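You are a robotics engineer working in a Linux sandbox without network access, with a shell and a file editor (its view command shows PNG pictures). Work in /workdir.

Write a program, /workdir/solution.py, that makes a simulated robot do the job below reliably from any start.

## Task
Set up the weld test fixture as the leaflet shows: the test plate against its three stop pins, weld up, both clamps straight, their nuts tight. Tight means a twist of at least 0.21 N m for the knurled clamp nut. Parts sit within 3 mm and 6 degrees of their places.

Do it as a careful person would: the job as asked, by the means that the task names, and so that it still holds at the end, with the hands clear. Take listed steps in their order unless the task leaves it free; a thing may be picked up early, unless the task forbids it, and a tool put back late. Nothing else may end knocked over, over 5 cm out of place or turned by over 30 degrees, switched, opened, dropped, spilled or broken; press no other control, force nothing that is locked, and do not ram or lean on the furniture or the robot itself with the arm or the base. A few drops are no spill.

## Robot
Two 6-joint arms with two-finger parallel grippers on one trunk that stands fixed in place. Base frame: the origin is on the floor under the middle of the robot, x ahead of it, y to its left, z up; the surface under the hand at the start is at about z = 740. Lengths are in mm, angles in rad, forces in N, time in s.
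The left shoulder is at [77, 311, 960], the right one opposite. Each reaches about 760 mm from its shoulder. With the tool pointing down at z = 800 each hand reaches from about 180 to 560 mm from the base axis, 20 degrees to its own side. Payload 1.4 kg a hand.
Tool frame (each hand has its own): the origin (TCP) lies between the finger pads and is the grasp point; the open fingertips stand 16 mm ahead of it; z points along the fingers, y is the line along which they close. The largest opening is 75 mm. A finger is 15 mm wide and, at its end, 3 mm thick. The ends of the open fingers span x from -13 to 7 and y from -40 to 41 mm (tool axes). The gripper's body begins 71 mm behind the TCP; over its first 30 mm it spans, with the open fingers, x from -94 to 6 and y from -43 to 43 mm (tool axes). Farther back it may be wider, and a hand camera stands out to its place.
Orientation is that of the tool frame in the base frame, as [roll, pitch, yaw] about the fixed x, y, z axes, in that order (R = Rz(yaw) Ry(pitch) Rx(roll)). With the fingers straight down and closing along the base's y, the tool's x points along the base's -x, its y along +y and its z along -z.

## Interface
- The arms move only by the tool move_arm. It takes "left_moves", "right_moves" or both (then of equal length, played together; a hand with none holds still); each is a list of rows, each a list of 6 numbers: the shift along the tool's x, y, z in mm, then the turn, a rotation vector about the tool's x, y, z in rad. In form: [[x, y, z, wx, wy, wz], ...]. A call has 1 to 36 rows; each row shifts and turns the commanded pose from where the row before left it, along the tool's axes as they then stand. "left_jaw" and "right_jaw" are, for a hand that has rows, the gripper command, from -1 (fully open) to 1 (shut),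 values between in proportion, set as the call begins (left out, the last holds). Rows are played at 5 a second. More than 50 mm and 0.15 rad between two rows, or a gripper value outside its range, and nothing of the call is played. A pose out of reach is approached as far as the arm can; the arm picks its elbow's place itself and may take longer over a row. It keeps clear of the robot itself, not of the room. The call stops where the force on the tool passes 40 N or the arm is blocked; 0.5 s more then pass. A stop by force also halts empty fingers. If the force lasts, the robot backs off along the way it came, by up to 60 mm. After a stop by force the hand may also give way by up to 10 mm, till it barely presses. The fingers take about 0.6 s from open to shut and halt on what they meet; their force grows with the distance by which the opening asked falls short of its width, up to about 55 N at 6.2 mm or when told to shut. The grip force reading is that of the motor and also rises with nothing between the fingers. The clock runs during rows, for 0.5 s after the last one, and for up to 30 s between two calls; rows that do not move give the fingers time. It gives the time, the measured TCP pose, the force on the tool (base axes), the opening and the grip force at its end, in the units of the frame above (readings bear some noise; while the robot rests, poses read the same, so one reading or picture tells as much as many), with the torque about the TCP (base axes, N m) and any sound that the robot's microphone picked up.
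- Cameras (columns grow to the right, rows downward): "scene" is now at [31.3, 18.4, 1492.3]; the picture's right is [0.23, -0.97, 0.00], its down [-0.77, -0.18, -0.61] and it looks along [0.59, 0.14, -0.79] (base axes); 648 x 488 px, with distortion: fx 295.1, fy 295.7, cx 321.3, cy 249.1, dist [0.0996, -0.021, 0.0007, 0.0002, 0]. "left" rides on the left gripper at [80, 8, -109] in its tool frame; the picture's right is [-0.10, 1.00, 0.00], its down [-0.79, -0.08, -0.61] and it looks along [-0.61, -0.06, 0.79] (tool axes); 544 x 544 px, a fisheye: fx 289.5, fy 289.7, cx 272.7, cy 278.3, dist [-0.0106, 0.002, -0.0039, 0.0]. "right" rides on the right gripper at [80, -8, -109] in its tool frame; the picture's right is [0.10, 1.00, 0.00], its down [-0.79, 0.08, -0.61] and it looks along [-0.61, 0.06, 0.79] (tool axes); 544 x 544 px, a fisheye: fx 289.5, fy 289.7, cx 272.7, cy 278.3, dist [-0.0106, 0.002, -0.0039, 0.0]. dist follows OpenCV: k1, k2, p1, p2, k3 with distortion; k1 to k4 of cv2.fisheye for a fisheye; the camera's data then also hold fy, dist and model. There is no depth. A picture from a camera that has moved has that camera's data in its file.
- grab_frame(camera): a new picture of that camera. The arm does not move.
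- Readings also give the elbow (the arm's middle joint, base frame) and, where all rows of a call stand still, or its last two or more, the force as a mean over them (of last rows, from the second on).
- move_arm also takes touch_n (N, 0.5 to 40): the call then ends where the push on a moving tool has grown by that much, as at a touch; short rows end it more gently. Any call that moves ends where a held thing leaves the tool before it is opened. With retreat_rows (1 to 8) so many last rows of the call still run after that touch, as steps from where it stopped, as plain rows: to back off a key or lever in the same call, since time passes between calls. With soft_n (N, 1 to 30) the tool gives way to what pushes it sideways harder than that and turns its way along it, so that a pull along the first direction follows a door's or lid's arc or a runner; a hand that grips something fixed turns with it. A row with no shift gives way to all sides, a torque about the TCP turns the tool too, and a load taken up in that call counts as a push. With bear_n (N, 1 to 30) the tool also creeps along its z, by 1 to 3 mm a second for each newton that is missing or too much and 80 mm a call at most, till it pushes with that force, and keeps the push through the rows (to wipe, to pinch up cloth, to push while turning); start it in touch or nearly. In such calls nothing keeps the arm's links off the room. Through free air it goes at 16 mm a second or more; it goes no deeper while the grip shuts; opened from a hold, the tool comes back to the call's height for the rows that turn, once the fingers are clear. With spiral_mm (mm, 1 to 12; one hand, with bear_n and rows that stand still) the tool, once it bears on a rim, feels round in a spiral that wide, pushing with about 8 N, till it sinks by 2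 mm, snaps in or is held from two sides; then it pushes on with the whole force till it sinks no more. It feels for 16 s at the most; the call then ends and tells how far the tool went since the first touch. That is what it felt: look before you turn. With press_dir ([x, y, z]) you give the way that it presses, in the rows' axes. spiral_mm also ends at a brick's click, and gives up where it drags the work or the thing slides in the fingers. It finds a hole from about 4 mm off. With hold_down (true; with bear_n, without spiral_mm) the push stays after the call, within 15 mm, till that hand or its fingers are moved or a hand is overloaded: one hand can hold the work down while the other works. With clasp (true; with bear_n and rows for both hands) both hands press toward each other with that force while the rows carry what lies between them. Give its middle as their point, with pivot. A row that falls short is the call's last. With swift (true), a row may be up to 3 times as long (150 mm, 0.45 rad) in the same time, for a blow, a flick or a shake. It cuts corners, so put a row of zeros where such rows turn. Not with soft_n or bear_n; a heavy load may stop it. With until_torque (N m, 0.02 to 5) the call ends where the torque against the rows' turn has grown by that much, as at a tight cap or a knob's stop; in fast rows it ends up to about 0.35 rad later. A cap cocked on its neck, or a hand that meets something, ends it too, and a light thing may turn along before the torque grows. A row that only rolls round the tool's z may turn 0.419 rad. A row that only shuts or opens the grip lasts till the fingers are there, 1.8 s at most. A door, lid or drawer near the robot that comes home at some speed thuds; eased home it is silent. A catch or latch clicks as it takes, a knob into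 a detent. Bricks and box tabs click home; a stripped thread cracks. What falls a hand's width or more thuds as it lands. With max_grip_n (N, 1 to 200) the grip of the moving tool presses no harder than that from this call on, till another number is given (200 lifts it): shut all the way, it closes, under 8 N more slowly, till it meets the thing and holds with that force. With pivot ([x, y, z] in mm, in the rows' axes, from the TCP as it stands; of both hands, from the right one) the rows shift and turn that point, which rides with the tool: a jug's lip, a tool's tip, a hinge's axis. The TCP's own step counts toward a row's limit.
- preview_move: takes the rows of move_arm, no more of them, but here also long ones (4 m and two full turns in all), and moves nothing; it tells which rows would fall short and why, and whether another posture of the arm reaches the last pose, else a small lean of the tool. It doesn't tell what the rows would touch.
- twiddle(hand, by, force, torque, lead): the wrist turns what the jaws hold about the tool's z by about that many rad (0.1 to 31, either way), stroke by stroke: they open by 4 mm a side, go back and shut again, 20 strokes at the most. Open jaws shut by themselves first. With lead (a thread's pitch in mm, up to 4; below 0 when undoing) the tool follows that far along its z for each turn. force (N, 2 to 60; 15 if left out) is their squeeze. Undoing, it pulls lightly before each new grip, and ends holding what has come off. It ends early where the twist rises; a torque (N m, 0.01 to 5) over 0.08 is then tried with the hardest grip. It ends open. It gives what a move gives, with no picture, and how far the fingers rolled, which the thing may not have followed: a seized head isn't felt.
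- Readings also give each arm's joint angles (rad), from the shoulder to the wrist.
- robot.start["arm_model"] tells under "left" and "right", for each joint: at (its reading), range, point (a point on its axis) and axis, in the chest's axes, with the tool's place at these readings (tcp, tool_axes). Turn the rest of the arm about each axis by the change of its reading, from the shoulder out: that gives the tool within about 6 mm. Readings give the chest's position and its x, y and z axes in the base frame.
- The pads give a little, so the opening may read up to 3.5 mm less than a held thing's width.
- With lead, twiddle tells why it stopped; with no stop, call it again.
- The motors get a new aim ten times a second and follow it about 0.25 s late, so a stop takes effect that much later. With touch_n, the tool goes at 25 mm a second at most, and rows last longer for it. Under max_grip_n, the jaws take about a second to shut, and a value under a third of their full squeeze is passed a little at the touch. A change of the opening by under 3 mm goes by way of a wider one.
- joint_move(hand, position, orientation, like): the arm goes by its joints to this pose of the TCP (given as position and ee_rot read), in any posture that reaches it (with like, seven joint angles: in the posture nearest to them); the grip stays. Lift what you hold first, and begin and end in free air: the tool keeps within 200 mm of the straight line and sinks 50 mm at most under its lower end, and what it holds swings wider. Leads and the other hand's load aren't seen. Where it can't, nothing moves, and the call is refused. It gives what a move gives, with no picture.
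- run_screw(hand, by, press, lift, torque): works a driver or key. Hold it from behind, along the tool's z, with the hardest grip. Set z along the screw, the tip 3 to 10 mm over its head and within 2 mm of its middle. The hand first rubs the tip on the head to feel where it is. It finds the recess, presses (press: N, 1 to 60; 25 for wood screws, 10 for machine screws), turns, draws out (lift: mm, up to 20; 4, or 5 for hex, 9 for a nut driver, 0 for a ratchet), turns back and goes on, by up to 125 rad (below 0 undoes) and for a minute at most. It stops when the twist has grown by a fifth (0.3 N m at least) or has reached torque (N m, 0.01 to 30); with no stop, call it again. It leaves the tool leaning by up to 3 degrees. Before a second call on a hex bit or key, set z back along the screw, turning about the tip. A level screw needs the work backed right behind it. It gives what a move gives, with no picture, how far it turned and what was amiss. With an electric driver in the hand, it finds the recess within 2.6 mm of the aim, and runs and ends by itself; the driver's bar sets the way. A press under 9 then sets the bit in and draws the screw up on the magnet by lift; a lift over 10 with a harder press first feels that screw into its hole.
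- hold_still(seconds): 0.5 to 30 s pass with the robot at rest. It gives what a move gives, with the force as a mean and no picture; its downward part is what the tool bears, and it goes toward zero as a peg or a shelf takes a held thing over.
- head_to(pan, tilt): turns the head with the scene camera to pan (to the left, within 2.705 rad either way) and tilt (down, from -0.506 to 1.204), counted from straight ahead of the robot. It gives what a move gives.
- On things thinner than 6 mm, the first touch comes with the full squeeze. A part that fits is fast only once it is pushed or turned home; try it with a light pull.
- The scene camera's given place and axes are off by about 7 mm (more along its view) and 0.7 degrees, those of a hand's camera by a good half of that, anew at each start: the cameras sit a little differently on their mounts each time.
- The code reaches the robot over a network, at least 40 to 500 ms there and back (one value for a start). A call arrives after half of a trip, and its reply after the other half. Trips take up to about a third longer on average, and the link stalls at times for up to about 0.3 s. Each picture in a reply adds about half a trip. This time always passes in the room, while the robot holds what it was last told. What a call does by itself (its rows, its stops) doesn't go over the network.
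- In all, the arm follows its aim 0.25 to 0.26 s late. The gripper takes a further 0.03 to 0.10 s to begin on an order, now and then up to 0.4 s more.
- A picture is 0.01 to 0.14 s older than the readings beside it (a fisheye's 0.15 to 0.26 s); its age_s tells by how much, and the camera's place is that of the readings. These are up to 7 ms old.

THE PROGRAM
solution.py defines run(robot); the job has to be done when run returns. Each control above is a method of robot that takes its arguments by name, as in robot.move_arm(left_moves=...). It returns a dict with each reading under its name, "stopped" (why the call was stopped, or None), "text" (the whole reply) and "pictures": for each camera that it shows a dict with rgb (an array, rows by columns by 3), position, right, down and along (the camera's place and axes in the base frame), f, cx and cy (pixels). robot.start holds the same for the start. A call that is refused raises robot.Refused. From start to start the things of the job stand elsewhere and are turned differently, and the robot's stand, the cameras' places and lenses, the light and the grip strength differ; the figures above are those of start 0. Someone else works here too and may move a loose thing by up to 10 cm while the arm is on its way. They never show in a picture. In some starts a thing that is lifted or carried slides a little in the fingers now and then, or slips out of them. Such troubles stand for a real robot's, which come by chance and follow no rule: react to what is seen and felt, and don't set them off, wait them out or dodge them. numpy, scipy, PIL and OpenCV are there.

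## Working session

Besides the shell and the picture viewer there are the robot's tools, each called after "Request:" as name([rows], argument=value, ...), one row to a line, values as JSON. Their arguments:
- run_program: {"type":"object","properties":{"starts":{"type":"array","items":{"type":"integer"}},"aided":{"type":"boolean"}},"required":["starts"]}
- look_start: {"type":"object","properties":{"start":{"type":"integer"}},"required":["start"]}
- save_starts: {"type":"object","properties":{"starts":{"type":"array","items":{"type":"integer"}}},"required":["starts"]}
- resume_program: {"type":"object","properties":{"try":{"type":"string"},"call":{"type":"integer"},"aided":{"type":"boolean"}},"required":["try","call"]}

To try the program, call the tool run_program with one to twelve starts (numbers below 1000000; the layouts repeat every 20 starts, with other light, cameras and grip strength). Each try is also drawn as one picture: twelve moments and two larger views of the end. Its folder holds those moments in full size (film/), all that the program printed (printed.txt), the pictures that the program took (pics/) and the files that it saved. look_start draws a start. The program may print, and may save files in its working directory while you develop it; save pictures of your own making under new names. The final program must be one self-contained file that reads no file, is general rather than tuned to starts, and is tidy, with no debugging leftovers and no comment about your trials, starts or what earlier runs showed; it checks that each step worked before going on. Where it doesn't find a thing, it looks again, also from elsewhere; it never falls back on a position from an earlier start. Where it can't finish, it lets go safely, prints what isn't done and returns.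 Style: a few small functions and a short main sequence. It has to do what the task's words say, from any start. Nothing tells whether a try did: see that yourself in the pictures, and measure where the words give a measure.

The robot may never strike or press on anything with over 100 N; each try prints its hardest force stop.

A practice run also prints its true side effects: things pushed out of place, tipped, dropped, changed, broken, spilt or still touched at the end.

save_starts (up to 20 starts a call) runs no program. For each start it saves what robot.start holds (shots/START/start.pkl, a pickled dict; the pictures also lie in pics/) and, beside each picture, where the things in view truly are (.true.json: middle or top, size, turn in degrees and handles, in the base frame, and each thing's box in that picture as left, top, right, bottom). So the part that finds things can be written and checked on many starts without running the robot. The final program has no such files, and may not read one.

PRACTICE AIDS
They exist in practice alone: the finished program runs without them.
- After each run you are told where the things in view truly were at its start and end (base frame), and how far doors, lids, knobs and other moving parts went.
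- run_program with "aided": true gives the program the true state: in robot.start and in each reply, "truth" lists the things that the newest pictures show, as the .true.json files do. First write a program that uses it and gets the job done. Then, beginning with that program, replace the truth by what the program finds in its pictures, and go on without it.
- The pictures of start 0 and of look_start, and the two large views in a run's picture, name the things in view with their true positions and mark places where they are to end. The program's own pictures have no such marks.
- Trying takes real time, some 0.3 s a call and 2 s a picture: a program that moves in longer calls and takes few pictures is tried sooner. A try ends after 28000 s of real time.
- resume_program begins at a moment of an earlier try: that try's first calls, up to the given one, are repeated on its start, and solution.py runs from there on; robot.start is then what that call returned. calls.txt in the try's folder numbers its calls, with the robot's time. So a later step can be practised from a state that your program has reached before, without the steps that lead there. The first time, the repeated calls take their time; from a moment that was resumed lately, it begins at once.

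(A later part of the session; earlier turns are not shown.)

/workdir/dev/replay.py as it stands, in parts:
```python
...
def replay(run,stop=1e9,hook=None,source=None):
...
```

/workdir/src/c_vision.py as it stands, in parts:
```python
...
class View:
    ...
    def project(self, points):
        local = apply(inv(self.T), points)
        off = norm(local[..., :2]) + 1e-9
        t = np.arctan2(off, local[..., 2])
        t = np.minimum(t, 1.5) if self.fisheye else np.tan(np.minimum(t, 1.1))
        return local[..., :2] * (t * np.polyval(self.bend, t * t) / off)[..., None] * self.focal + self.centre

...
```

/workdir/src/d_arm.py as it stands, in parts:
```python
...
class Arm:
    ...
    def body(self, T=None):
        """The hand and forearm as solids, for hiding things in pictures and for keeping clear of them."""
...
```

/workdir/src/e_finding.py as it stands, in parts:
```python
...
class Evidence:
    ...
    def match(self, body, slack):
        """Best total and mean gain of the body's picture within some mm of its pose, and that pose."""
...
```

Request:
run_program(starts=[140,137,138,146,148,149,151,155,156,157,162,174])

```text
start 140: the program ran to its end; ended at 2226 s after 1019 calls; force stops 0; side effects: none; picture: runs/040_start140/film.png
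truly, at the start (base frame, mm): rest button middle [488.0, 308.0, 763.0], turned -116.0 degrees; rest button middle [469.0, 270.0, 763.0], turned -116.0 degrees; rest button middle [451.0, 232.0, 763.0], turned -116.0 degrees; stop pin middle [432.0, 194.0, 767.0], turned -116.0 degrees; stop pin middle [533.0, 286.0, 767.0], turned -116.0 degrees; stop pin middle [514.0, 248.0, 767.0], turned -116.0 degrees; heel post middle [496.0, 210.0, 769.0], turned -116.0 degrees; heel post middle [477.0, 173.0, 769.0], turned -116.0 degrees; welded test plate middle [721.0, 295.0, 747.0], turned -53.0 degrees; strap clamp middle [493.0, -179.0, 746.0], turned -79.0 degrees; thick washer middle [429.0, -148.0, 744.0], turned -66.0 degrees; strap clamp middle [623.0, -184.0, 746.0], turned -88.0 degrees; thick washer middle [527.0, -283.0, 744.0], turned -57.0 degrees; spark shield middle [699.0, -240.0, 785.0], turned -106.0 degrees; knurled clamp nut middle [443.0, -269.0, 750.0], turned -21.0 degrees; knurled clamp nut middle [597.0, -296.0, 750.0], turned 3.0 degrees
truly, at the end (base frame, mm): rest button middle [607.0, 90.0, 763.0], turned -104.0 degrees; stop pin middle [597.0, 112.0, 767.0], turned -126.0 degrees; stop pin middle [649.0, 24.0, 768.0], turned -126.0 degrees; heel post middle [617.0, 156.0, 769.0], turned -156.0 degrees; heel post middle [616.0, -56.0, 769.0], turned -114.0 degrees; welded test plate middle [617.0, 50.0, 783.0], turned -90.0 degrees; strap clamp middle [616.0, -29.0, 794.0], turned -90.0 degrees; thick washer middle [617.0, 128.0, 804.0], turned -40.0 degrees; strap clamp middle [617.0, 130.0, 794.0], turned 90.0 degrees; thick washer middle [616.0, -27.0, 804.0], turned -32.0 degrees; spark shield middle [687.0, 49.0, 799.0], turned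 -90.0 degrees; knurled clamp nut middle [616.0, 128.0, 818.0], turned -37.0 degrees; knurled clamp nut middle [616.0, -28.0, 818.0], turned -30.0 degrees; pin rack middle [483.0, 240.0, 751.0], turned -116.0 degrees
Trying again: the washer is not where it was.
The fixture is set up.

start 137: the program ran to its end; ended at 210 s after 114 calls; force stops 0; side effects: none; picture: runs/040_start137/film.png
truly, at the start (base frame, mm): rest button middle [479.0, 296.0, 763.0], turned -116.0 degrees; rest button middle [461.0, 258.0, 763.0], turned -116.0 degrees; rest button middle [442.0, 220.0, 763.0], turned -116.0 degrees; stop pin middle [424.0, 182.0, 767.0], turned -116.0 degrees; stop pin middle [524.0, 274.0, 767.0], turned -116.0 degrees; stop pin middle [506.0, 236.0, 767.0], turned -116.0 degrees; heel post middle [487.0, 198.0, 769.0], turned -116.0 degrees; heel post middle [469.0, 161.0, 769.0], turned -116.0 degrees; welded test plate middle [635.0, 260.0, 747.0], turned -74.0 degrees; strap clamp middle [387.0, -153.0, 746.0], turned -80.0 degrees; thick washer middle [566.0, -342.0, 744.0], turned -57.0 degrees; strap clamp middle [468.0, -134.0, 746.0], turned -65.0 degrees; thick washer middle [678.0, -176.0, 744.0], turned -114.0 degrees; spark shield middle [669.0, -298.0, 785.0], turned -101.0 degrees; knurled clamp nut middle [408.0, -350.0, 750.0], turned -32.0 degrees; knurled clamp nut middle [506.0, -373.0, 750.0], turned 21.0 degrees
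truly, at the end (base frame, mm): rest button middle [578.0, 0.0, 763.0], turned -156.0 degrees; rest button middle [461.0, 258.0, 763.0], turned -116.0 degrees; rest button middle [557.0, -40.0, 763.0], turned -138.0 degrees; stop pin middle [424.0, 182.0, 767.0], turned -116.0 degrees; stop pin middle [524.0, 274.0, 767.0], turned -116.0 degrees; stop pin middle [506.0, 236.0, 767.0], turned -116.0 degrees; heel post middle [487.0, 198.0, 769.0], turned -116.0 degrees; heel post middle [469.0, 161.0, 769.0], turned -116.0 degrees; welded test plate middle [635.0, 260.0, 747.0], turned -74.0 degrees; strap clamp middle [387.0, -153.0, 746.0], turned -80.0 degrees; thick washer middle [566.0, -342.0, 744.0], turned -57.0 degrees; strap clamp middle [468.0, -134.0, 746.0], turned -65.0 degrees; thick washer middle [678.0, -176.0, 744.0], turned -114.0 degrees; spark shield middle [669.0, -298.0, 785.0], turned -101.0 degrees; knurled clamp nut middle [408.0, -350.0, 750.0], turned -32.0 degrees; knurled clamp nut middle [506.0, -373.0, 750.0], turned 21.0 degrees
CRASH  assemble
    do_step(cell, *step)
    ~~~~~~~^^^^^^^^^^^^^
  File "solution.py", line 2074, in do_step
    part, seat = next(b for b in cell.without(*cell.placed) if b.kind == kind), cell.fixture.T @ place
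                 ~~~~^^^^^^^^^^^^^^^^^^^^^^^^^^^^^^^^^^^^^^^^^^^^^^^^^^^^^^^^^
StopIteration

start 138: the program ran to its end; ended at 2148 s after 984 calls; force stops 0; side effects: none; picture: runs/040_start138/film.png
truly, at the start (base frame, mm): rest button middle [372.0, 297.0, 763.0], turned -68.0 degrees; rest button middle [387.0, 258.0, 763.0], turned -68.0 degrees; rest button middle [403.0, 219.0, 763.0], turned -68.0 degrees; stop pin middle [419.0, 180.0, 767.0], turned -68.0 degrees; stop pin middle [418.0, 316.0, 767.0], turned -68.0 degrees; stop pin middle [434.0, 277.0, 767.0], turned -68.0 degrees; heel post middle [450.0, 238.0, 769.0], turned -68.0 degrees; heel post middle [465.0, 199.0, 769.0], turned -68.0 degrees; welded test plate middle [583.0, 313.0, 747.0], turned -60.0 degrees; strap clamp middle [449.0, -194.0, 746.0], turned -72.0 degrees; thick washer middle [503.0, -335.0, 744.0], turned -127.0 degrees; strap clamp middle [540.0, -220.0, 746.0], turned -76.0 degrees; thick washer middle [549.0, -317.0, 744.0], turned -97.0 degrees; spark shield middle [620.0, -247.0, 785.0], turned -93.0 degrees; knurled clamp nut middle [438.0, -410.0, 750.0], turned 38.0 degrees; knurled clamp nut middle [687.0, -245.0, 750.0], turned -35.0 degrees
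truly, at the end (base frame, mm): stop pin middle [547.0, 62.0, 767.0], turned -48.0 degrees; heel post middle [566.0, -106.0, 769.0], turned -49.0 degrees; heel post middle [566.0, 106.0, 769.0], turned -108.0 degrees; welded test plate middle [567.0, -1.0, 783.0], turned -91.0 degrees; strap clamp middle [566.0, -79.0, 794.0], turned -92.0 degrees; thick washer middle [566.0, -78.0, 804.0], turned -105.0 degrees; strap clamp middle [567.0, 80.0, 794.0], turned 89.0 degrees; thick washer middle [566.0, 79.0, 804.0], turned -61.0 degrees; spark shield middle [638.0, -1.0, 799.0], turned -90.0 degrees; knurled clamp nut middle [566.0, 78.0, 818.0], turned 49.0 degrees; knurled clamp nut middle [566.0, -78.0, 818.0], turned -70.0 degrees; pin rack middle [418.0, 248.0, 751.0], turned -68.0 degrees
Trying again: the shield is not where it was.
The fixture is set up.

start 146: the program ran to its end; ended at 2149 s after 1009 calls; force stops 0; side effects: none; picture: runs/040_start146/film.png
truly, at the start (base frame, mm): rest button middle [435.0, 316.0, 763.0], turned -56.0 degrees; rest button middle [459.0, 281.0, 763.0], turned -56.0 degrees; rest button middle [482.0, 246.0, 763.0], turned -56.0 degrees; stop pin middle [506.0, 211.0, 767.0], turned -56.0 degrees; stop pin middle [477.0, 344.0, 767.0], turned -56.0 degrees; stop pin middle [500.0, 309.0, 767.0], turned -56.0 degrees; heel post middle [524.0, 274.0, 769.0], turned -56.0 degrees; heel post middle [547.0, 239.0, 769.0], turned -56.0 degrees; welded test plate middle [652.0, 212.0, 747.0], turned -103.0 degrees; strap clamp middle [370.0, -103.0, 746.0], turned -75.0 degrees; thick washer middle [386.0, -213.0, 744.0], turned -63.0 degrees; strap clamp middle [455.0, -145.0, 746.0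], turned -93.0 degrees; thick washer middle [471.0, -258.0, 744.0], turned -66.0 degrees; spark shield middle [651.0, -303.0, 785.0], turned -90.0 degrees; knurled clamp nut middle [628.0, -424.0, 750.0], turned 1.0 degrees; knurled clamp nut middle [524.0, -238.0, 750.0], turned 25.0 degrees
truly, at the end (base frame, mm): rest button middle [557.0, -40.0, 763.0], turned -102.0 degrees; rest button middle [557.0, 40.0, 763.0], turned -35.0 degrees; stop pin middle [599.0, -26.0, 767.0], turned -78.0 degrees; stop pin middle [599.0, 26.0, 768.0], turned -110.0 degrees; stop pin middle [547.0, 62.0, 767.0], turned -66.0 degrees; heel post middle [566.0, -106.0, 769.0], turned -42.0 degrees; heel post middle [566.0, 106.0, 769.0], turned -102.0 degrees; welded test plate middle [567.0, -1.0, 783.0], turned 88.0 degrees; strap clamp middle [566.0, -79.0, 794.0], turned -92.0 degrees; thick washer middle [567.0, 78.0, 804.0], turned -34.0 degrees; strap clamp middle [566.0, 79.0, 794.0], turned 90.0 degrees; thick washer middle [565.0, -77.0, 804.0], turned -45.0 degrees; spark shield middle [636.0, -1.0, 799.0], turned -90.0 degrees; knurled clamp nut middle [566.0, -78.0, 818.0], turned -63.0 degrees; knurled clamp nut middle [566.0, 78.0, 818.0], turned -9.0 degrees; pin rack middle [491.0, 278.0, 751.0], turned -56.0 degrees
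Trying again: the clamp is not where it was.
The fixture is set up.

start 148: the program ran to its end; ended at 2153 s after 919 calls; force stops 0; side effects: none; picture: runs/040_start148/film.png
truly, at the start (base frame, mm): rest button middle [413.0, 320.0, 763.0], turned -101.0 degrees; rest button middle [405.0, 279.0, 763.0], turned -101.0 degrees; rest button middle [397.0, 238.0, 763.0], turned -101.0 degrees; stop pin middle [388.0, 197.0, 767.0], turned -101.0 degrees; stop pin middle [462.0, 310.0, 767.0], turned -101.0 degrees; stop pin middle [454.0, 269.0, 767.0], turned -101.0 degrees; heel post middle [446.0, 228.0, 769.0], turned -101.0 degrees; heel post middle [437.0, 187.0, 769.0], turned -101.0 degrees; welded test plate middle [592.0, 307.0, 747.0], turned -86.0 degrees; strap clamp middle [448.0, -117.0, 746.0], turned -101.0 degrees; thick washer middle [362.0, -183.0, 744.0], turned -51.0 degrees; strap clamp middle [552.0, -217.0, 746.0], turned -96.0 degrees; thick washer middle [583.0, -303.0, 744.0], turned -121.0 degrees; spark shield middle [656.0, -250.0, 785.0], turned -79.0 degrees; knurled clamp nut middle [440.0, -386.0, 750.0], turned 26.0 degrees; knurled clamp nut middle [554.0, -356.0, 750.0], turned -4.0 degrees
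truly, at the end (base frame, mm): rest button middle [557.0, 40.0, 763.0], turned -114.0 degrees; rest button middle [557.0, -40.0, 763.0], turned -131.0 degrees; stop pin middle [547.0, 63.0, 767.0], turned -102.0 degrees; stop pin middle [599.0, 26.0, 768.0], turned -91.0 degrees; stop pin middle [599.0, -26.0, 767.0], turned -120.0 degrees; heel post middle [566.0, 106.0, 769.0], turned -137.0 degrees; heel post middle [566.0, -106.0, 769.0], turned -108.0 degrees; welded test plate middle [567.0, 0.0, 783.0], turned -92.0 degrees; strap clamp middle [566.0, 80.0, 794.0], turned 90.0 degrees; thick washer middle [567.0, 78.0, 804.0], turned -14.0 degrees; strap clamp middle [566.0, -79.0, 794.0], turned -90.0 degrees; thick washer middle [566.0, -77.0, 804.0], turned -99.0 degrees; spark shield middle [637.0, 0.0, 799.0], turned 90.0 degrees; knurled clamp nut middle [566.0, -78.0, 818.0], turned 9.0 degrees; knurled clamp nut middle [566.0, 78.0, 818.0], turned -20.0 degrees; pin rack middle [425.0, 253.0, 751.0], turned -101.0 degrees
Trying again: the washer is not where it was.
The fixture is set up.

start 149: the program ran to its end; ended at 2234 s after 947 calls; force stops 0; side effects: none; picture: runs/040_start149/film.png
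truly, at the start (base frame, mm): rest button middle [488.0, 262.0, 763.0], turned -109.0 degrees; rest button middle [475.0, 222.0, 763.0], turned -109.0 degrees; rest button middle [461.0, 183.0, 763.0], turned -109.0 degrees; stop pin middle [447.0, 143.0, 767.0], turned -109.0 degrees; stop pin middle [536.0, 246.0, 767.0], turned -109.0 degrees; stop pin middle [522.0, 206.0, 767.0], turned -109.0 degrees; heel post middle [508.0, 166.0, 769.0], turned -109.0 degrees; heel post middle [494.0, 127.0, 769.0], turned -109.0 degrees; welded test plate middle [649.0, 284.0, 747.0], turned -74.0 degrees; strap clamp middle [441.0, -153.0, 746.0], turned -95.0 degrees; thick washer middle [621.0, -205.0, 744.0], turned -109.0 degrees; strap clamp middle [490.0, -216.0, 746.0], turned -83.0 degrees; thick washer middle [621.0, -282.0, 744.0], turned -113.0 degrees; spark shield middle [737.0, -300.0, 785.0], turned -84.0 degrees; knurled clamp nut middle [479.0, -321.0, 750.0], turned -18.0 degrees; knurled clamp nut middle [555.0, -353.0, 750.0], turned -1.0 degrees
truly, at the end (base frame, mm): rest button middle [607.0, 40.0, 763.0], turned -92.0 degrees; rest button middle [607.0, -40.0, 763.0], turned -125.0 degrees; stop pin middle [597.0, 62.0, 767.0], turned -84.0 degrees; stop pin middle [649.0, 26.0, 768.0], turned -90.0 degrees; stop pin middle [649.0, -26.0, 767.0], turned -126.0 degrees; heel post middle [616.0, 106.0, 769.0], turned -143.0 degrees; heel post middle [615.0, -106.0, 769.0], turned -102.0 degrees; welded test plate middle [617.0, -1.0, 783.0], turned -91.0 degrees; strap clamp middle [617.0, 80.0, 794.0], turned 91.0 degrees; thick washer middle [615.0, -77.0, 804.0], turned -100.0 degrees; strap clamp middle [617.0, -79.0, 794.0], turned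 -89.0 degrees; thick washer middle [616.0, 78.0, 804.0], turned -67.0 degrees; spark shield middle [687.0, -1.0, 799.0], turned 90.0 degrees; knurled clamp nut middle [616.0, 78.0, 818.0], turned -40.0 degrees; knurled clamp nut middle [616.0, -78.0, 818.0], turned -30.0 degrees; pin rack middle [491.0, 194.0, 751.0], turned -109.0 degrees
The fixture is set up.

start 151: the program ran to its end; ended at 2173 s after 944 calls; force stops 0; side effects: none; picture: runs/040_start151/film.png
truly, at the start (base frame, mm): rest button middle [391.0, 328.0, 763.0], turned -54.0 degrees; rest button middle [415.0, 294.0, 763.0], turned -54.0 degrees; rest button middle [440.0, 260.0, 763.0], turned -54.0 degrees; stop pin middle [464.0, 226.0, 767.0], turned -54.0 degrees; stop pin middle [431.0, 358.0, 767.0], turned -54.0 degrees; stop pin middle [456.0, 323.0, 767.0], turned -54.0 degrees; heel post middle [480.0, 289.0, 769.0], turned -54.0 degrees; heel post middle [505.0, 255.0, 769.0], turned -54.0 degrees; welded test plate middle [597.0, 265.0, 747.0], turned -104.0 degrees; strap clamp middle [381.0, -175.0, 746.0], turned -60.0 degrees; thick washer middle [494.0, -332.0, 744.0], turned -60.0 degrees; strap clamp middle [461.0, -163.0, 746.0], turned -73.0 degrees; thick washer middle [577.0, -310.0, 744.0], turned -90.0 degrees; spark shield middle [656.0, -260.0, 785.0], turned -68.0 degrees; knurled clamp nut middle [439.0, -309.0, 750.0], turned 17.0 degrees; knurled clamp nut middle [545.0, -371.0, 750.0], turned 16.0 degrees
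truly, at the end (base frame, mm): rest button middle [557.0, -40.0, 763.0], turned -102.0 degrees; rest button middle [557.0, 40.0, 763.0], turned -54.0 degrees; stop pin middle [599.0, -26.0, 767.0], turned -78.0 degrees; stop pin middle [599.0, 26.0, 768.0], turned -50.0 degrees; stop pin middle [547.0, 63.0, 767.0], turned -65.0 degrees; heel post middle [566.0, -106.0, 769.0], turned -42.0 degrees; heel post middle [566.0, 106.0, 769.0], turned -103.0 degrees; welded test plate middle [567.0, -1.0, 783.0], turned 88.0 degrees; strap clamp middle [567.0, -79.0, 794.0], turned -90.0 degrees; thick washer middle [566.0, 78.0, 804.0], turned -19.0 degrees; strap clamp middle [567.0, 80.0, 794.0], turned 88.0 degrees; thick washer middle [566.0, -77.0, 804.0], turned -66.0 degrees; spark shield middle [637.0, -1.0, 799.0], turned 90.0 degrees; knurled clamp nut middle [566.0, 78.0, 818.0], turned 13.0 degrees; knurled clamp nut middle [566.0, -78.0, 818.0], turned 16.0 degrees; pin rack middle [448.0, 292.0, 751.0], turned -54.0 degrees
The fixture is set up.

start 155: the program ran to its end; ended at 2109 s after 977 calls; force stops 0; side effects: none; picture: runs/040_start155/film.png
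truly, at the start (base frame, mm): rest button middle [402.0, 319.0, 763.0], turned -75.0 degrees; rest button middle [412.0, 278.0, 763.0], turned -75.0 degrees; rest button middle [423.0, 237.0, 763.0], turned -75.0 degrees; stop pin middle [434.0, 197.0, 767.0], turned -75.0 degrees; stop pin middle [450.0, 331.0, 767.0], turned -75.0 degrees; stop pin middle [461.0, 291.0, 767.0], turned -75.0 degrees; heel post middle [471.0, 250.0, 769.0], turned -75.0 degrees; heel post middle [482.0, 209.0, 769.0], turned -75.0 degrees; welded test plate middle [640.0, 220.0, 747.0], turned -88.0 degrees; strap clamp middle [445.0, -108.0, 746.0], turned -108.0 degrees; thick washer middle [389.0, -210.0, 744.0], turned -113.0 degrees; strap clamp middle [450.0, -211.0, 746.0], turned -89.0 degrees; thick washer middle [540.0, -263.0, 744.0], turned -118.0 degrees; spark shield middle [689.0, -261.0, 785.0], turned -86.0 degrees; knurled clamp nut middle [432.0, -331.0, 750.0], turned 8.0 degrees; knurled clamp nut middle [580.0, -406.0, 750.0], turned -4.0 degrees
truly, at the end (base frame, mm): rest button middle [557.0, -40.0, 763.0], turned -126.0 degrees; rest button middle [557.0, 40.0, 763.0], turned -113.0 degrees; stop pin middle [599.0, -26.0, 767.0], turned -96.0 degrees; stop pin middle [599.0, 26.0, 768.0], turned -126.0 degrees; stop pin middle [547.0, 62.0, 767.0], turned -72.0 degrees; heel post middle [566.0, -106.0, 769.0], turned -42.0 degrees; heel post middle [566.0, 106.0, 769.0], turned -120.0 degrees; welded test plate middle [567.0, -1.0, 783.0], turned -92.0 degrees; strap clamp middle [566.0, 80.0, 794.0], turned 90.0 degrees; thick washer middle [567.0, 78.0, 804.0], turned -80.0 degrees; strap clamp middle [567.0, -79.0, 794.0], turned -89.0 degrees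; thick washer middle [566.0, -77.0, 804.0], turned -102.0 degrees; spark shield middle [637.0, 0.0, 799.0], turned -90.0 degrees; knurled clamp nut middle [566.0, 78.0, 818.0], turned -9.0 degrees; knurled clamp nut middle [566.0, -78.0, 818.0], turned -16.0 degrees; pin rack middle [442.0, 264.0, 751.0], turned -75.0 degrees
Trying again: the shield is not where it was.
The fixture is set up.

start 156: the program ran to its end; ended at 2315 s after 961 calls; force stops 0; side effects: none; picture: runs/040_start156/film.png
truly, at the start (base frame, mm): rest button middle [417.0, 303.0, 763.0], turned -76.0 degrees; rest button middle [427.0, 262.0, 763.0], turned -76.0 degrees; rest button middle [437.0, 221.0, 763.0], turned -76.0 degrees; stop pin middle [447.0, 181.0, 767.0], turned -76.0 degrees; stop pin middle [466.0, 315.0, 767.0], turned -76.0 degrees; stop pin middle [476.0, 274.0, 767.0], turned -76.0 degrees; heel post middle [486.0, 233.0, 769.0], turned -76.0 degrees; heel post middle [496.0, 193.0, 769.0], turned -76.0 degrees; welded test plate middle [678.0, 255.0, 747.0], turned -90.0 degrees; strap clamp middle [432.0, -203.0, 746.0], turned -44.0 degrees; thick washer middle [463.0, -307.0, 744.0], turned -91.0 degrees; strap clamp middle [547.0, -230.0, 746.0], turned -70.0 degrees; thick washer middle [566.0, -304.0, 744.0], turned -66.0 degrees; spark shield middle [666.0, -302.0, 785.0], turned -71.0 degrees; knurled clamp nut middle [466.0, -401.0, 750.0], turned -22.0 degrees; knurled clamp nut middle [580.0, -355.0, 750.0], turned 24.0 degrees
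truly, at the end (base frame, mm): rest button middle [557.0, 40.0, 763.0], turned -101.0 degrees; stop pin middle [598.0, -26.0, 767.0], turned -96.0 degrees; stop pin middle [599.0, 26.0, 768.0], turned -67.0 degrees; stop pin middle [547.0, 63.0, 768.0], turned -84.0 degrees; heel post middle [566.0, -106.0, 769.0], turned -42.0 degrees; heel post middle [566.0, 106.0, 769.0], turned -114.0 degrees; welded test plate middle [567.0, 0.0, 783.0], turned -92.0 degrees; strap clamp middle [567.0, 79.0, 794.0], turned 92.0 degrees; thick washer middle [566.0, -77.0, 804.0], turned -61.0 degrees; strap clamp middle [565.0, -80.0, 794.0], turned -90.0 degrees; thick washer middle [567.0, 78.0, 804.0], turned -18.0 degrees; spark shield middle [638.0, 0.0, 799.0], turned 90.0 degrees; knurled clamp nut middle [566.0, 78.0, 818.0], turned -24.0 degrees; knurled clamp nut middle [566.0, -78.0, 818.0], turned 8.0 degrees; pin rack middle [456.0, 248.0, 751.0], turned -76.0 degrees
The fixture is set up.

start 157: the program ran to its end; ended at 2022 s after 920 calls; force stops 0; side effects: none; picture: runs/040_start157/film.png
truly, at the start (base frame, mm): rest button middle [479.0, 296.0, 763.0], turned -116.0 degrees; rest button middle [461.0, 258.0, 763.0], turned -116.0 degrees; rest button middle [442.0, 220.0, 763.0], turned -116.0 degrees; stop pin middle [424.0, 182.0, 767.0], turned -116.0 degrees; stop pin middle [524.0, 274.0, 767.0], turned -116.0 degrees; stop pin middle [506.0, 236.0, 767.0], turned -116.0 degrees; heel post middle [487.0, 198.0, 769.0], turned -116.0 degrees; heel post middle [469.0, 161.0, 769.0], turned -116.0 degrees; welded test plate middle [635.0, 260.0, 747.0], turned -74.0 degrees; strap clamp middle [387.0, -153.0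, 746.0], turned -80.0 degrees; thick washer middle [566.0, -342.0, 744.0], turned -57.0 degrees; strap clamp middle [468.0, -134.0, 746.0], turned -65.0 degrees; thick washer middle [678.0, -176.0, 744.0], turned -114.0 degrees; spark shield middle [669.0, -298.0, 785.0], turned -101.0 degrees; knurled clamp nut middle [408.0, -350.0, 750.0], turned -32.0 degrees; knurled clamp nut middle [506.0, -373.0, 750.0], turned 21.0 degrees
truly, at the end (base frame, mm): rest button middle [557.0, 40.0, 763.0], turned -108.0 degrees; rest button middle [557.0, -40.0, 763.0], turned -132.0 degrees; stop pin middle [547.0, 63.0, 768.0], turned -115.0 degrees; stop pin middle [599.0, 26.0, 768.0], turned -163.0 degrees; stop pin middle [599.0, -26.0, 767.0], turned -132.0 degrees; heel post middle [566.0, 106.0, 769.0], turned -157.0 degrees; heel post middle [566.0, -106.0, 769.0], turned -121.0 degrees; welded test plate middle [567.0, 1.0, 783.0], turned -91.0 degrees; strap clamp middle [566.0, -79.0, 794.0], turned -92.0 degrees; thick washer middle [567.0, 78.0, 804.0], turned -21.0 degrees; strap clamp middle [567.0, 80.0, 794.0], turned 89.0 degrees; thick washer middle [566.0, -77.0, 804.0], turned -85.0 degrees; spark shield middle [637.0, 0.0, 799.0], turned -90.0 degrees; knurled clamp nut middle [566.0, -78.0, 818.0], turned -47.0 degrees; knurled clamp nut middle [566.0, 78.0, 818.0], turned 6.0 degrees; pin rack middle [474.0, 228.0, 751.0], turned -116.0 degrees
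Trying again: the clamp is not where it was.
The fixture is set up.

start 162: the program ran to its end; ended at 1824 s after 837 calls; force stops 0; side effects: none; picture: runs/040_start162/film.png
truly, at the start (base frame, mm): rest button middle [395.0, 353.0, 763.0], turned -86.0 degrees; rest button middle [398.0, 311.0, 763.0], turned -86.0 degrees; rest button middle [400.0, 269.0, 763.0], turned -86.0 degrees; stop pin middle [403.0, 227.0, 767.0], turned -86.0 degrees; stop pin middle [445.0, 356.0, 767.0], turned -86.0 degrees; stop pin middle [447.0, 314.0, 767.0], turned -86.0 degrees; heel post middle [450.0, 272.0, 769.0], turned -86.0 degrees; heel post middle [453.0, 231.0, 769.0], turned -86.0 degrees; welded test plate middle [604.0, 208.0, 747.0], turned -86.0 degrees; strap clamp middle [382.0, -170.0, 746.0], turned -58.0 degrees; thick washer middle [572.0, -204.0, 744.0], turned -69.0 degrees; strap clamp middle [486.0, -231.0, 746.0], turned -76.0 degrees; thick washer middle [491.0, -309.0, 744.0], turned -97.0 degrees; spark shield middle [659.0, -274.0, 785.0], turned -64.0 degrees; knurled clamp nut middle [425.0, -350.0, 750.0], turned -31.0 degrees; knurled clamp nut middle [562.0, -368.0, 750.0], turned -13.0 degrees
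truly, at the end (base frame, mm): rest button middle [557.0, -40.0, 763.0], turned -144.0 degrees; rest button middle [557.0, 40.0, 763.0], turned -118.0 degrees; stop pin middle [599.0, -26.0, 767.0], turned -114.0 degrees; stop pin middle [599.0, 26.0, 768.0], turned -148.0 degrees; stop pin middle [547.0, 63.0, 768.0], turned -71.0 degrees; heel post middle [566.0, -106.0, 769.0], turned -114.0 degrees; heel post middle [566.0, 106.0, 769.0], turned -133.0 degrees; welded test plate middle [567.0, 0.0, 783.0], turned -92.0 degrees; strap clamp middle [567.0, 80.0, 794.0], turned 88.0 degrees; thick washer middle [566.0, -78.0, 804.0], turned -65.0 degrees; strap clamp middle [567.0, -79.0, 794.0], turned -88.0 degrees; thick washer middle [566.0, 78.0, 804.0], turned -61.0 degrees; spark shield middle [637.0, -1.0, 799.0], turned 90.0 degrees; knurled clamp nut middle [566.0, 78.0, 818.0], turned -47.0 degrees; knurled clamp nut middle [566.0, -78.0, 818.0], turned -26.0 degrees; pin rack middle [424.0, 292.0, 751.0], turned -86.0 degrees
The fixture is set up.

start 174: the program ran to its end; ended at 2320 s after 1000 calls; force stops 0; side effects: none; picture: runs/040_start174/film.png
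truly, at the start (base frame, mm): rest button middle [404.0, 318.0, 763.0], turned -101.0 degrees; rest button middle [396.0, 276.0, 763.0], turned -101.0 degrees; rest button middle [387.0, 235.0, 763.0], turned -101.0 degrees; stop pin middle [379.0, 194.0, 767.0], turned -101.0 degrees; stop pin middle [453.0, 308.0, 767.0], turned -101.0 degrees; stop pin middle [445.0, 267.0, 767.0], turned -101.0 degrees; heel post middle [436.0, 225.0, 769.0], turned -101.0 degrees; heel post middle [428.0, 184.0, 769.0], turned -101.0 degrees; welded test plate middle [645.0, 221.0, 747.0], turned -63.0 degrees; strap clamp middle [477.0, -175.0, 746.0], turned -113.0 degrees; thick washer middle [575.0, -354.0, 744.0], turned -61.0 degrees; strap clamp middle [554.0, -235.0, 746.0], turned -85.0 degrees; thick washer middle [519.0, -343.0, 744.0], turned -97.0 degrees; spark shield middle [642.0, -272.0, 785.0], turned -84.0 degrees; knurled clamp nut middle [420.0, -269.0, 750.0], turned -10.0 degrees; knurled clamp nut middle [449.0, -359.0, 750.0], turned 22.0 degrees
truly, at the end (base frame, mm): rest button middle [557.0, 40.0, 763.0], turned -108.0 degrees; stop pin middle [547.0, 63.0, 767.0], turned -108.0 degrees; stop pin middle [599.0, -26.0, 767.0], turned -120.0 degrees; heel post middle [566.0, 106.0, 769.0], turned -144.0 degrees; heel post middle [566.0, -106.0, 769.0], turned -101.0 degrees; welded test plate middle [567.0, -1.0, 783.0], turned -92.0 degrees; strap clamp middle [567.0, 79.0, 794.0], turned 91.0 degrees; thick washer middle [566.0, 77.0, 804.0], turned -15.0 degrees; strap clamp middle [567.0, -79.0, 794.0], turned -88.0 degrees; thick washer middle [566.0, -77.0, 804.0], turned -70.0 degrees; spark shield middle [637.0, -1.0, 799.0], turned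 90.0 degrees; knurled clamp nut middle [566.0, 78.0, 818.0], turned -17.0 degrees; knurled clamp nut middle [566.0, -78.0, 818.0], turned 4.0 degrees; pin rack middle [416.0, 251.0, 751.0], turned -102.0 degrees
Trying again: the clamp is not where it was.
The fixture is set up.
```

```bash
cd /workdir && export OMP_NUM_THREADS=1 OPENBLAS_NUM_THREADS=1 && cat src/e_finding.py && grep -v " look " runs/040_start137/log.txt | sed -n 20,60p | cut -c1-170; grep -n "PEGS\|RACK_HOLES" src/b_models.py
```

```text
# ---------------------------------------------------------------- finding things

def in_work_area(points):
    return (np.abs(points[..., 0] - 530) < 290) & (np.abs(points[..., 1]) < 520) & (points[..., 2] < BENCH_Z + 75)


def surface_points(view, rays, depth):
    return view.eye + rays * np.minimum(depth, (BENCH_Z - view.eye[2]) / np.minimum(rays[:, 2], -1e-3))[:, None]


class Evidence:
    """For each paint, how much better it explains each pixel than the known scene does."""

    def __init__(self, view, scene, grounds=("bench", "base", "hole", "label", "black", "wood", "bore", "rust", "weld", "red")):
        self.view, self.scene, self.stride = view, [*scene, *view.hands], 2 if view.fisheye else 1
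        rgb = (cv2.GaussianBlur(view.rgb, (3, 3), 0) if view.fisheye else view.rgb)[::self.stride, ::self.stride]
        shape = rgb.shape[:2]
        pixels = np.stack(np.mgrid[:shape[0], :shape[1]][::-1], -1).reshape(-1, 2) * self.stride
        rays = view.rays(pixels)
        depth, paint = cast(view.eye, rays, self.scene)
        points = surface_points(view, rays, depth)
        usable = view.shows(pixels) & (paint < PAINT["hand"])
        area = usable & in_work_area(points) & np.isin(paint - paint % 2, [PAINT[name] for name in grounds])
        self.rays, self.points = rays.reshape(*shape, 3), points.reshape(*shape, 3)
        self.depth, self.usable, self.area, paint = (a.reshape(shape) for a in (depth, usable, area, paint))
        bare = self.area & (paint == PAINT["bench"])
        self.logs = np.log(rgb * PALETTE[PAINT["bench"]] / (np.median(rgb[bare], 0) + 1 if bare.any() else 80) + 8)
        self.known = np.maximum(self.likelihood(PAINT["bench"]), -.5)
        for p in np.unique(paint):
            near = cv2.dilate((paint == p).astype(np.uint8), np.ones((3, 3))) > 0
            self.known[near] = np.maximum(self.known[near], self.likelihood(p, near))
        self.maps = {}

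    def likelihood(self, paint, where=slice(None)):
        usual = np.log(PALETTE[paint] + 8)
        miss = self.logs[where] - usual
        light = miss.mean(-1)
        tint = .028 + .8 / np.exp(usual.mean()) + .14 * norm(usual - usual.mean()) * (paint != PAINT["bench"])
        shade = np.where(light < 0, .7 if paint == PAINT["bench"] else .45, .42 if paint % 2 else .33)
        return -.5 * (light / shade) ** 2 - 4 * np.log1p((norm(miss - light[..., None]) / tint) ** 2 / 8) - 2 * np.log(tint)

    def gain(self, paint):
        if paint not in self.maps:
            self.maps[paint] = (np.tanh((self.likelihood(paint) - self.known) / 3) * self.usable).astype(np.float32)
        return self.maps[paint]

    def match(self, body, slack):
        """Best total and mean gain of the body's picture within some mm of its pose, and that pose."""
        middle, pixels = body.middle, self.view.project(apply(body.T, np.vstack([s.corners for s in body.solids])))
        pad = int(slack * self.view.focal[0] / max(norm(middle - self.view.eye), 100) / self.stride) + 1
        (x0, y0), (x1, y1) = np.clip(np.array([pixels.min(0), pixels.max(0) + 3]) / self.stride, 0, self.depth.shape[::-1]).astype(int)
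        if x1 <= x0 or y1 <= y0:
            return 0., 0., body.T
        depth, paint = (a.reshape(y1 - y0, -1) for a in cast(self.view.eye, self.rays[y0:y1, x0:x1].reshape(-1, 3), [body]))
        seen = (depth < self.depth[y0:y1, x0:x1] + slack) & self.usable[y0:y1, x0:x1]
        total = -1e-4 * norm(np.mgrid[-pad:pad + 1, -pad:pad + 1].T)
        for p in np.unique(paint[seen]):
            total += cv2.matchTemplate(np.pad(self.gain(p), pad)[y0:y1 + 2 * pad, x0:x1 + 2 * pad],
                                       (seen & (paint == p)).astype(np.float32), cv2.TM_CCORR)
        shift = (np.array(np.unravel_index(total.argmax(), total.shape))[::-1] - pad) * self.stride
        ray = self.view.rays(self.view.project(middle) + shift)
        found = self.view.eye + ray * (middle[2] - self.view.eye[2]) / min(ray[2], -.05)
        return total.max(), total.max() / max(seen.sum(), .6 * np.isfinite(depth).sum(), 1), shifted(body.T, (found - middle) * (1, 1, 0))

    def spots(self, body, count):
        """Places on the grounds where the body's main colour gathers."""
        solid = body.solids[0]
        scale = self.view.focal[0] / np.median(norm(self.points[self.area] - self.view.eye)) / self.stride
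        heat = np.maximum(self.gain(solid.paint), self.gain(solid.paint + 1)).clip(0) * self.area
        size = max(.35 * solid.radius * scale, 1.2)
        heat = cv2.GaussianBlur(heat, (0, 0), size) - cv2.GaussianBlur(np.maximum(heat, .6 * (self.known < 3)), (0, 0), 3 * size)
        for _ in range(count):
            y, x = np.unravel_index(heat.argmax(), heat.shape)
            if heat[y, x] > .04:
                yield self.points[y, x]
            cv2.circle(heat, (int(x), int(y)), int(3 * size) + 1, 0., -1)

    def find(self, body, rests):
        """Looks for the body, in any of some resting poses, all over the picture; gives the best quality and pose."""
        results, before = [(0., None)], body.T
        for spot in self.spots(body, 7):
            matches, ray = [], unit(spot - self.view.eye)
            for rest in rests:
                middle = apply(rest, body.solids[0].middle)
                body.T = shifted(rest, spot + (ray * middle[2] / ray[2] - middle) * (1, 1, 0))
                matches.append(self.match(body, 4 + .5 * body.solids[0].radius))
            body.T = best_of(matches)[2]
            _, gain, body.T = self.match(body, 4)
            if gain > best_of(results)[0]:
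                fit = Fit([self.view], [body], self.scene, np.array([3, 3, 0, 0, 0, .08]), frame=pose(p=body.T[:3, 3]))
                if fit.count > 4 and in_work_area(body.T[:3, 3]) and gap(body.middle, self.scene) > 1:
                    results.append((self.match(body, 1)[1] * fit.share, body.T))
        body.T = before
        #D note("  find", body.kind, [("%.2f" % q, T[:2, 3].round()) for q, T in results[1:]])
        return best_of(results)


def meeting_point(eyes, points):
    """Where the lines of sight from some eyes through some points come nearest to each other."""
    across = [np.eye(3) - .998 * np.outer(ray, ray) for ray in unit(np.subtract(points, eyes))]
    return np.linalg.solve(sum(across), sum(a @ p for a, p in zip(across, points)))


def pin_down(views, scene, body, rests):
    """Finds how a body lies or leans near its present place, from two views; gives the quality of the match."""
    evidence, random = [Evidence(view, scene) for view in views], np.random.default_rng(0)
    solid, start, may_sink = body.solids[0], body.middle, 14 if body.kind == "shield" else 2

    def tried(R, point, slack):
        body.T = pose(R, point - R @ solid.middle)
        totals, _, poses = zip(*(e.match(body, slack) for e in evidence))
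        point = meeting_point([view.eye for view in views], [apply(T, solid.middle) for T in poses])
        outline = (solid.points[::3] - solid.middle) @ R.T + point
        room = min(outline[:, 2].min() - BENCH_Z + 2, gap(outline, scene) + may_sink)
        return sum(totals) / (1 + (max(-room, room - 16, 0) / (5 + 2 * slack)) ** 2), R, point

    def refined(R, point, boldness):
        for turn, slack in ((.4, 9), (.25, 5), (.15, 3), (.15, 3), (.08, 2), (.04, 1)):
            turns = [np.zeros(3), *random.normal(size=(14 * boldness, 3)) * turn]
            merit, R, point = best_of(tried(rot(t) @ R, point, slack) for t in turns)
        body.T = pose(R, point - R @ solid.middle)
        for spread in (2.5, 1.2):
            fit = Fit(views, [body], scene, np.repeat([spread, .7 * spread / solid.radius], 3), frame=pose(p=point))
        quality = (fit.count > 12) * fit.share * (.5 + np.mean([e.match(body, 1)[1] for e in evidence]))
        return merit * fit.share * (1 - .08 * boldness), quality, body.T

    seeds = sorted((tried(rest[:3, :3], start, 10 + .4 * solid.radius) for rest in rests), key=lambda seed: -seed[0])
    _, quality, body.T = best_of(refined(R, point, boldness) for _, R, point in seeds[:6] for boldness in (0, 1))
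    #D note("  pin down", body.kind, "%.2f" % quality, body.middle, body.T[:3, 2] * 100)
    return quality


40   travel right [430.7 -51.6 892. ] top 892 merit 10.0
43   travel right [ 519.3 -172.7  892. ] top 892 merit 10.0
46   travel right [ 329.9 -120.4  882. ] top 892 merit 10.0
49   travel right [ 407.7 -301.4  892. ] top 892 merit 10.0
52 TRIALS right ['0.808', '0.806', '0.804', '0.809', '0.807', '0.807']
52   travel right [ 260. -460.  990.] top 990 merit 10.0
55   find shield [('0.40', array([ 662., -302.]))]
55   find rack [('0.31', array([472., 226.])), ('0.32', array([472., 225.]))]
55   find plate [('0.80', array([633., 256.]))]
55   find clamp [('0.56', array([ 382., -153.])), ('0.63', array([ 462., -134.])), ('0.56', array([ 382., -153.])), ('0.63', array([ 462., -134.]))]
55   find clamp [('0.56', array([ 382., -153.])), ('0.56', array([ 382., -153.]))]
55   find nut [('0.41', array([ 497., -376.])), ('0.44', array([ 400., -352.])), ('0.44', array([ 400., -352.])), ('0.41', array([ 497., -376.])), ('0.44', array([ 400., 
55   find nut [('0.41', array([ 497., -376.])), ('0.41', array([ 497., -376.]))]
55   find washer [('0.24', array([ 557., -345.])), ('0.27', array([ 671., -180.])), ('0.27', array([ 671., -180.]))]
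55   find washer [('0.24', array([ 557., -345.]))]
55 CHECKPOINT survey
55 STEP button [ -9. -40.   0.]
55   plan button left take 0.7 on 0.5 direct 1.1 from [441 217 767] h-20 t42 to [552 -43 767] h-43 t42 True
56   travel left [435.2 219.4 846. ] top 990 merit 10.0
59   refit rack 0.70/315 [-0.3  0.7  0.7  0.  -0.   0.3] [471.9 225.9 762.7]
59   refit button 0.70/29 [-0.5  0.3 -0.   0.   0.   0. ] [439.7 218.3 762.7]
59   travel left [434.4 220.3 799.5] top 845 merit 4.0
62   refit rack 0.67/240 [ 0.1  0.2  0.  -0.  -0.  -0.4] [472.  226.1 762.8]
62   refit button 0.65/25 [ 1.1 -0.3 -0.   0.   0.  -0. ] [440.8 218.4 762.8]
64   at grasp [-0.1  0.8  1.3  0.2 -0.   0.1] [ 0.8 -0.6  1.7]
65   closed [-0.4  0.9  0.2  0.2  0.1  0.2] [ 0.2 -0.9  2.3] 16.6
66   travel left [547.2 -38.8 803.2] top 895 merit 4.0
67   watch [np.int64(165), np.int64(166), np.int64(168)] 89
67   travel right [ 537.  -163.1  859.2] top 990 merit 10.0
71   measure button 1.5 0 0 0.90/42 [-0.1  0.3  0.5 -0.9 -0.9 -0. ]
76   measure button 0.7 0 0 0.79/39 [ 0.1 -0.2  0.1 -0.2 -0.3 -0. ]
76   hover [-2.7  0.7 15.8 -0.5 -0.1  0. ] [-3.2  3.   0.9]
77   rub 10.3 [0. 0.] [ 0.9 -0.8  6.7 -0.1  0.1  0.2] [-0.2  0.9  2.4]
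78   rub 4 [0. 0.] [ 0.8 -0.9  0.9 -0.2 -0.   0.1] [-4.   2.1  1.3]
84   refit button 0.70/44 [-0.1 -0.7 -0.1  0.   0.   0. ] [551.8 -43.8 761.9]
84   RESULT button [-0.1 -0.7 -0.1  0.   0.   0. ]
84 CHECKPOINT button
84 STEP button [12.  0.  0.]
84   plan button left take 0.6 on 0.5 direct 1.1 from [477 294 768] h16 t33 to [573  -3 767] h-25 t33 True
85   travel left [474.  292.7 847.3] top 887 merit 4.0
85   travel right [ 260. -460.  990.] top 990 merit 10.0
128:PEGS = ("button", "pin", "post")
129:ROUND = (*PEGS, "washer", "nut")
136:RACK_HOLES = [(x, y) for y in (-25, 25) for x in (-63, -21, 21, 63)]
150:    rack=([prism(rectangle(-85, 85, -47, 47), -BLOCK, 0, "wood")], [bore(0, "bore", 5.1, *h) for h in RACK_HOLES]),
```

```bash
cd /workdir && export OMP_NUM_THREADS=1 OPENBLAS_NUM_THREADS=1 && sed -n 1,22p src/b_models.py; sed -n 125,187p src/b_models.py; cat > tmp/r2.py <<'EOF'
import sys; sys.path.insert(0,'/workdir/dev')
import replay, numpy as np, cv2
def hook(g):
    e0=g['enter']
    def enter(cell,view,body):
        e0(cell,view,body)
        if body.kind=='rack':
            ev=g['Evidence'](view,[b for b in cell.things if b.holder is not body])
            for h in g['RACK_HOLES']:
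                print(h,[(k,'%.1f %.2f'%ev.match(g['make'](k,body.T@g['flat'](*h)),2)[:2]) for k in g['PEGS']])
            c=view.project(body.T[:3,3]).astype(int); im=view.rgb[c[1]-40:c[1]+40,c[0]-50:c[0]+50]
            cv2.imwrite('/workdir/tmp/a.png',cv2.resize(im,None,fx=7,fy=7,interpolation=cv2.INTER_NEAREST)[...,::-1])
    g['enter']=enter
replay.replay('040_start137',55,hook)
EOF
rm -f tmp/a.png; python3 tmp/r2.py
```

```text
# ---------------------------------------------------------------- shapes of things

COLOURS = dict(  # of level and of upright faces
    bench=((80, 96, 83), (80, 96, 83)), base=((90, 90, 90), (49, 55, 51)), hole=((32, 32, 32), (32, 32, 32)),
    label=((150, 147, 140), (150, 147, 140)), black=((47, 46, 45), (25, 26, 25)), slot=((12, 12, 12), (12, 12, 12)),
    steel=((100, 101, 100), (50, 58, 52)), stud=((75, 75, 75), (82, 83, 84)), wood=((155, 145, 131), (80, 82, 72)),
    bore=((70, 65, 57), (70, 65, 57)), brass=((110, 85, 38), (80, 61, 26)), blue=((56, 86, 131), (29, 44, 64)),
    rust=((99, 76, 64), (36, 31, 25)), red=((134, 50, 45), (60, 23, 19)), redbore=((45, 12, 9), (45, 12, 9)),
    weld=((78, 72, 70), (66, 60, 58)), yellow=((160, 132, 42), (104, 85, 28)), paper=((150, 150, 146), (150, 150, 146)),
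    hand=((45, 45, 45), (28, 29, 28)))
PAINT = {name: 2 * i for i, name in enumerate(COLOURS)}
PALETTE = np.array(list(COLOURS.values()), float).reshape(-1, 3)


def circle(radius, x=0., y=0., sides=20):
    angles = np.arange(sides) * 2 * np.pi / sides
    return np.c_[np.cos(angles), np.sin(angles)] * radius / np.sqrt(np.cos(np.pi / sides)) + (x, y)


def rectangle(x0, x1, y0, y1):
    return np.array([(x0, y0), (x1, y0), (x1, y1), (x0, y1)], float)

BENCH_Z = 740.
BLOCK = 22.  # height of the fixture's base and of both racks; their frames lie in their top faces
SHANK = 12.
PEGS = ("button", "pin", "post")
ROUND = (*PEGS, "washer", "nut")
WIDTH = dict(button=18., pin=14., post=18., plate=50., clamp=22., washer=22.3, nut=32., shield=3.)
HOLES = dict(button=[(-9, -40), (12, 0), (-9, 40)], pin=[(32.3, -26), (32.3, 26), (-19, 62.3)],
             post=[(0, -106), (0, 106)])
STUD_Y, STUD_TOP = 78., 66.
THREAD_TOP, PITCH = 54.6, 1.5  # where a nut's underside is when its thread takes
SLOT_X, RAIL_TOP = 70.6, 13.
RACK_HOLES = [(x, y) for y in (-25, 25) for x in (-63, -21, 21, 63)]


def bore(z, paint, radius=5.1, x=0., y=0.):
    return patch(circle(radius, x, y, 12), z, paint)


SHAPES = dict(
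    fixture=([prism(rectangle(-70, 90, -130, 130), -21.6, 0, "base"),
              prism(rectangle(61.45, 79.6, -83.7, 83.7), 0, RAIL_TOP, "black"),
              *(lathe([(4.95, 0), (4.95, STUD_TOP - 1), (4, STUD_TOP)], "stud", y, 12) for y in (-STUD_Y, STUD_Y))],
             [*(bore(0, "hole", 5.05, *hole) for holes in HOLES.values() for hole in holes),
              patch(rectangle(-62, -47.85, -55.1, 55.1), .62, "label"),
              patch(rectangle(SLOT_X - 1.9, SLOT_X + 1.9, -75.5, 75.5), RAIL_TOP, "slot")]),
    rack=([prism(rectangle(-85, 85, -47, 47), -BLOCK, 0, "wood")], [bore(0, "bore", 5.1, *h) for h in RACK_HOLES]),
    stand=([prism(rectangle(-86, 86, -22, 22), -BLOCK, 0, "wood")], []),
    plate=([prism(rectangle(-55, 55, -25, 25), 0, 12, "rust"),
            Solid([at_height(rectangle(-5.5, 5.5, -25, 25), 12), at_height(rectangle(-2, 2, -23, 23), 15)], "weld")], []),
    clamp=([prism([(-37.6, -10.9), (18, -10.9), (34.7, -5.2), (34.7, 5.2), (18, 10.9), (-37.6, 10.9)], 0, 12, "red")],
           [bore(z, "redbore", 5.5) for z in (0, 12)]),
    washer=([prism(circle(11.15), 0, 8, "steel")], [bore(z, "hole", 5.7) for z in (0, 8)]),
    nut=([lathe([(15.4, 6), (16.2, 6.8), (16.2, 19.2), (15.4, 20)], "black"), lathe([(9.3, 0), (10, .7), (10, 6)], "black")],
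         [bore(z, "slot", 5.4) for z in (0, 20)]),
    shield=([prism(rectangle(-75, 75, -1.5, 1.5), 0, 75, "yellow")], [patch(rectangle(-75, 75, -1.5, 1.5), RAIL_TOP + .3, "yellow")]),
    leaflet=([Solid([at_height(rectangle(x, x + 2, -210, 210), z) for x, z in ((0, 0), (140, 265))], "paper")], []),
    trunk=([prism(rectangle(-200, 180, -460, 460), 800, 895, "hand")], []),
    button=peg(9, 14, "black"), pin=peg(7, 23, "brass"), post=peg(9, 26, "blue"))


def make(kind, T=None):
    return Body(kind, *SHAPES[kind], T)


FINGER = [(15.4, -3.6, 0., 2.65), (-1.1, -19.1, 0., 5.7), (-30., -51.7, 2.85, 19.7), (-56., -85., 3., 34.)]
PINCH = np.array([5., 0., 14.])  # between the finger corners that lie lowest when the tool leans forward


def fingers(opening, tip_paint="hand"):
    solids = []
    for side in (1, -1):
        rings = [at_height(rectangle(x, 6.5, side * (opening / 2 + inner), side * (opening / 2 + outer)), z)
                 for z, x, inner, outer in FINGER]
        solids += [Solid([a, b], paint) for a, b, paint in zip(rings, rings[1:], (tip_paint, tip_paint, "hand"))]
    return solids


def beam(start, end, half):
    across = unit(np.cross(end - start, (.01, .02, 1)))
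    ring = rectangle(-half, half, -half, half) @ np.array([across, np.cross(unit(end - start), across)])
    return Solid([start + ring, end + ring], "hand")


(-63, -25) [('button', '-17.9 -0.60'), ('pin', '-23.8 -0.91'), ('post', '24.9 0.62')]
(-21, -25) [('button', '-10.3 -0.34'), ('pin', '-24.0 -0.89'), ('post', '24.3 0.58')]
(21, -25) [('button', '-30.3 -0.95'), ('pin', '15.8 0.59'), ('post', '-40.5 -0.96')]
(63, -25) [('button', '-27.6 -0.92'), ('pin', '18.2 0.63'), ('post', '-38.4 -0.96')]
(-63, 25) [('button', '-30.6 -0.90'), ('pin', '16.9 0.60'), ('post', '-43.4 -0.96')]
(-21, 25) [('button', '-11.2 -0.33'), ('pin', '-16.5 -0.59'), ('post', '-44.0 -0.96')]
(21, 25) [('button', '-16.8 -0.48'), ('pin', '-12.9 -0.46'), ('post', '-43.7 -0.95')]
(63, 25) [('button', '-7.9 -0.24'), ('pin', '-18.7 -0.62'), ('post', '-43.5 -0.95')][ WARN:0@14.669] global loadsave.cpp:1063 imwrite_ Unsupported depth image for selected encoder is fallbacked to CV_8U.
```

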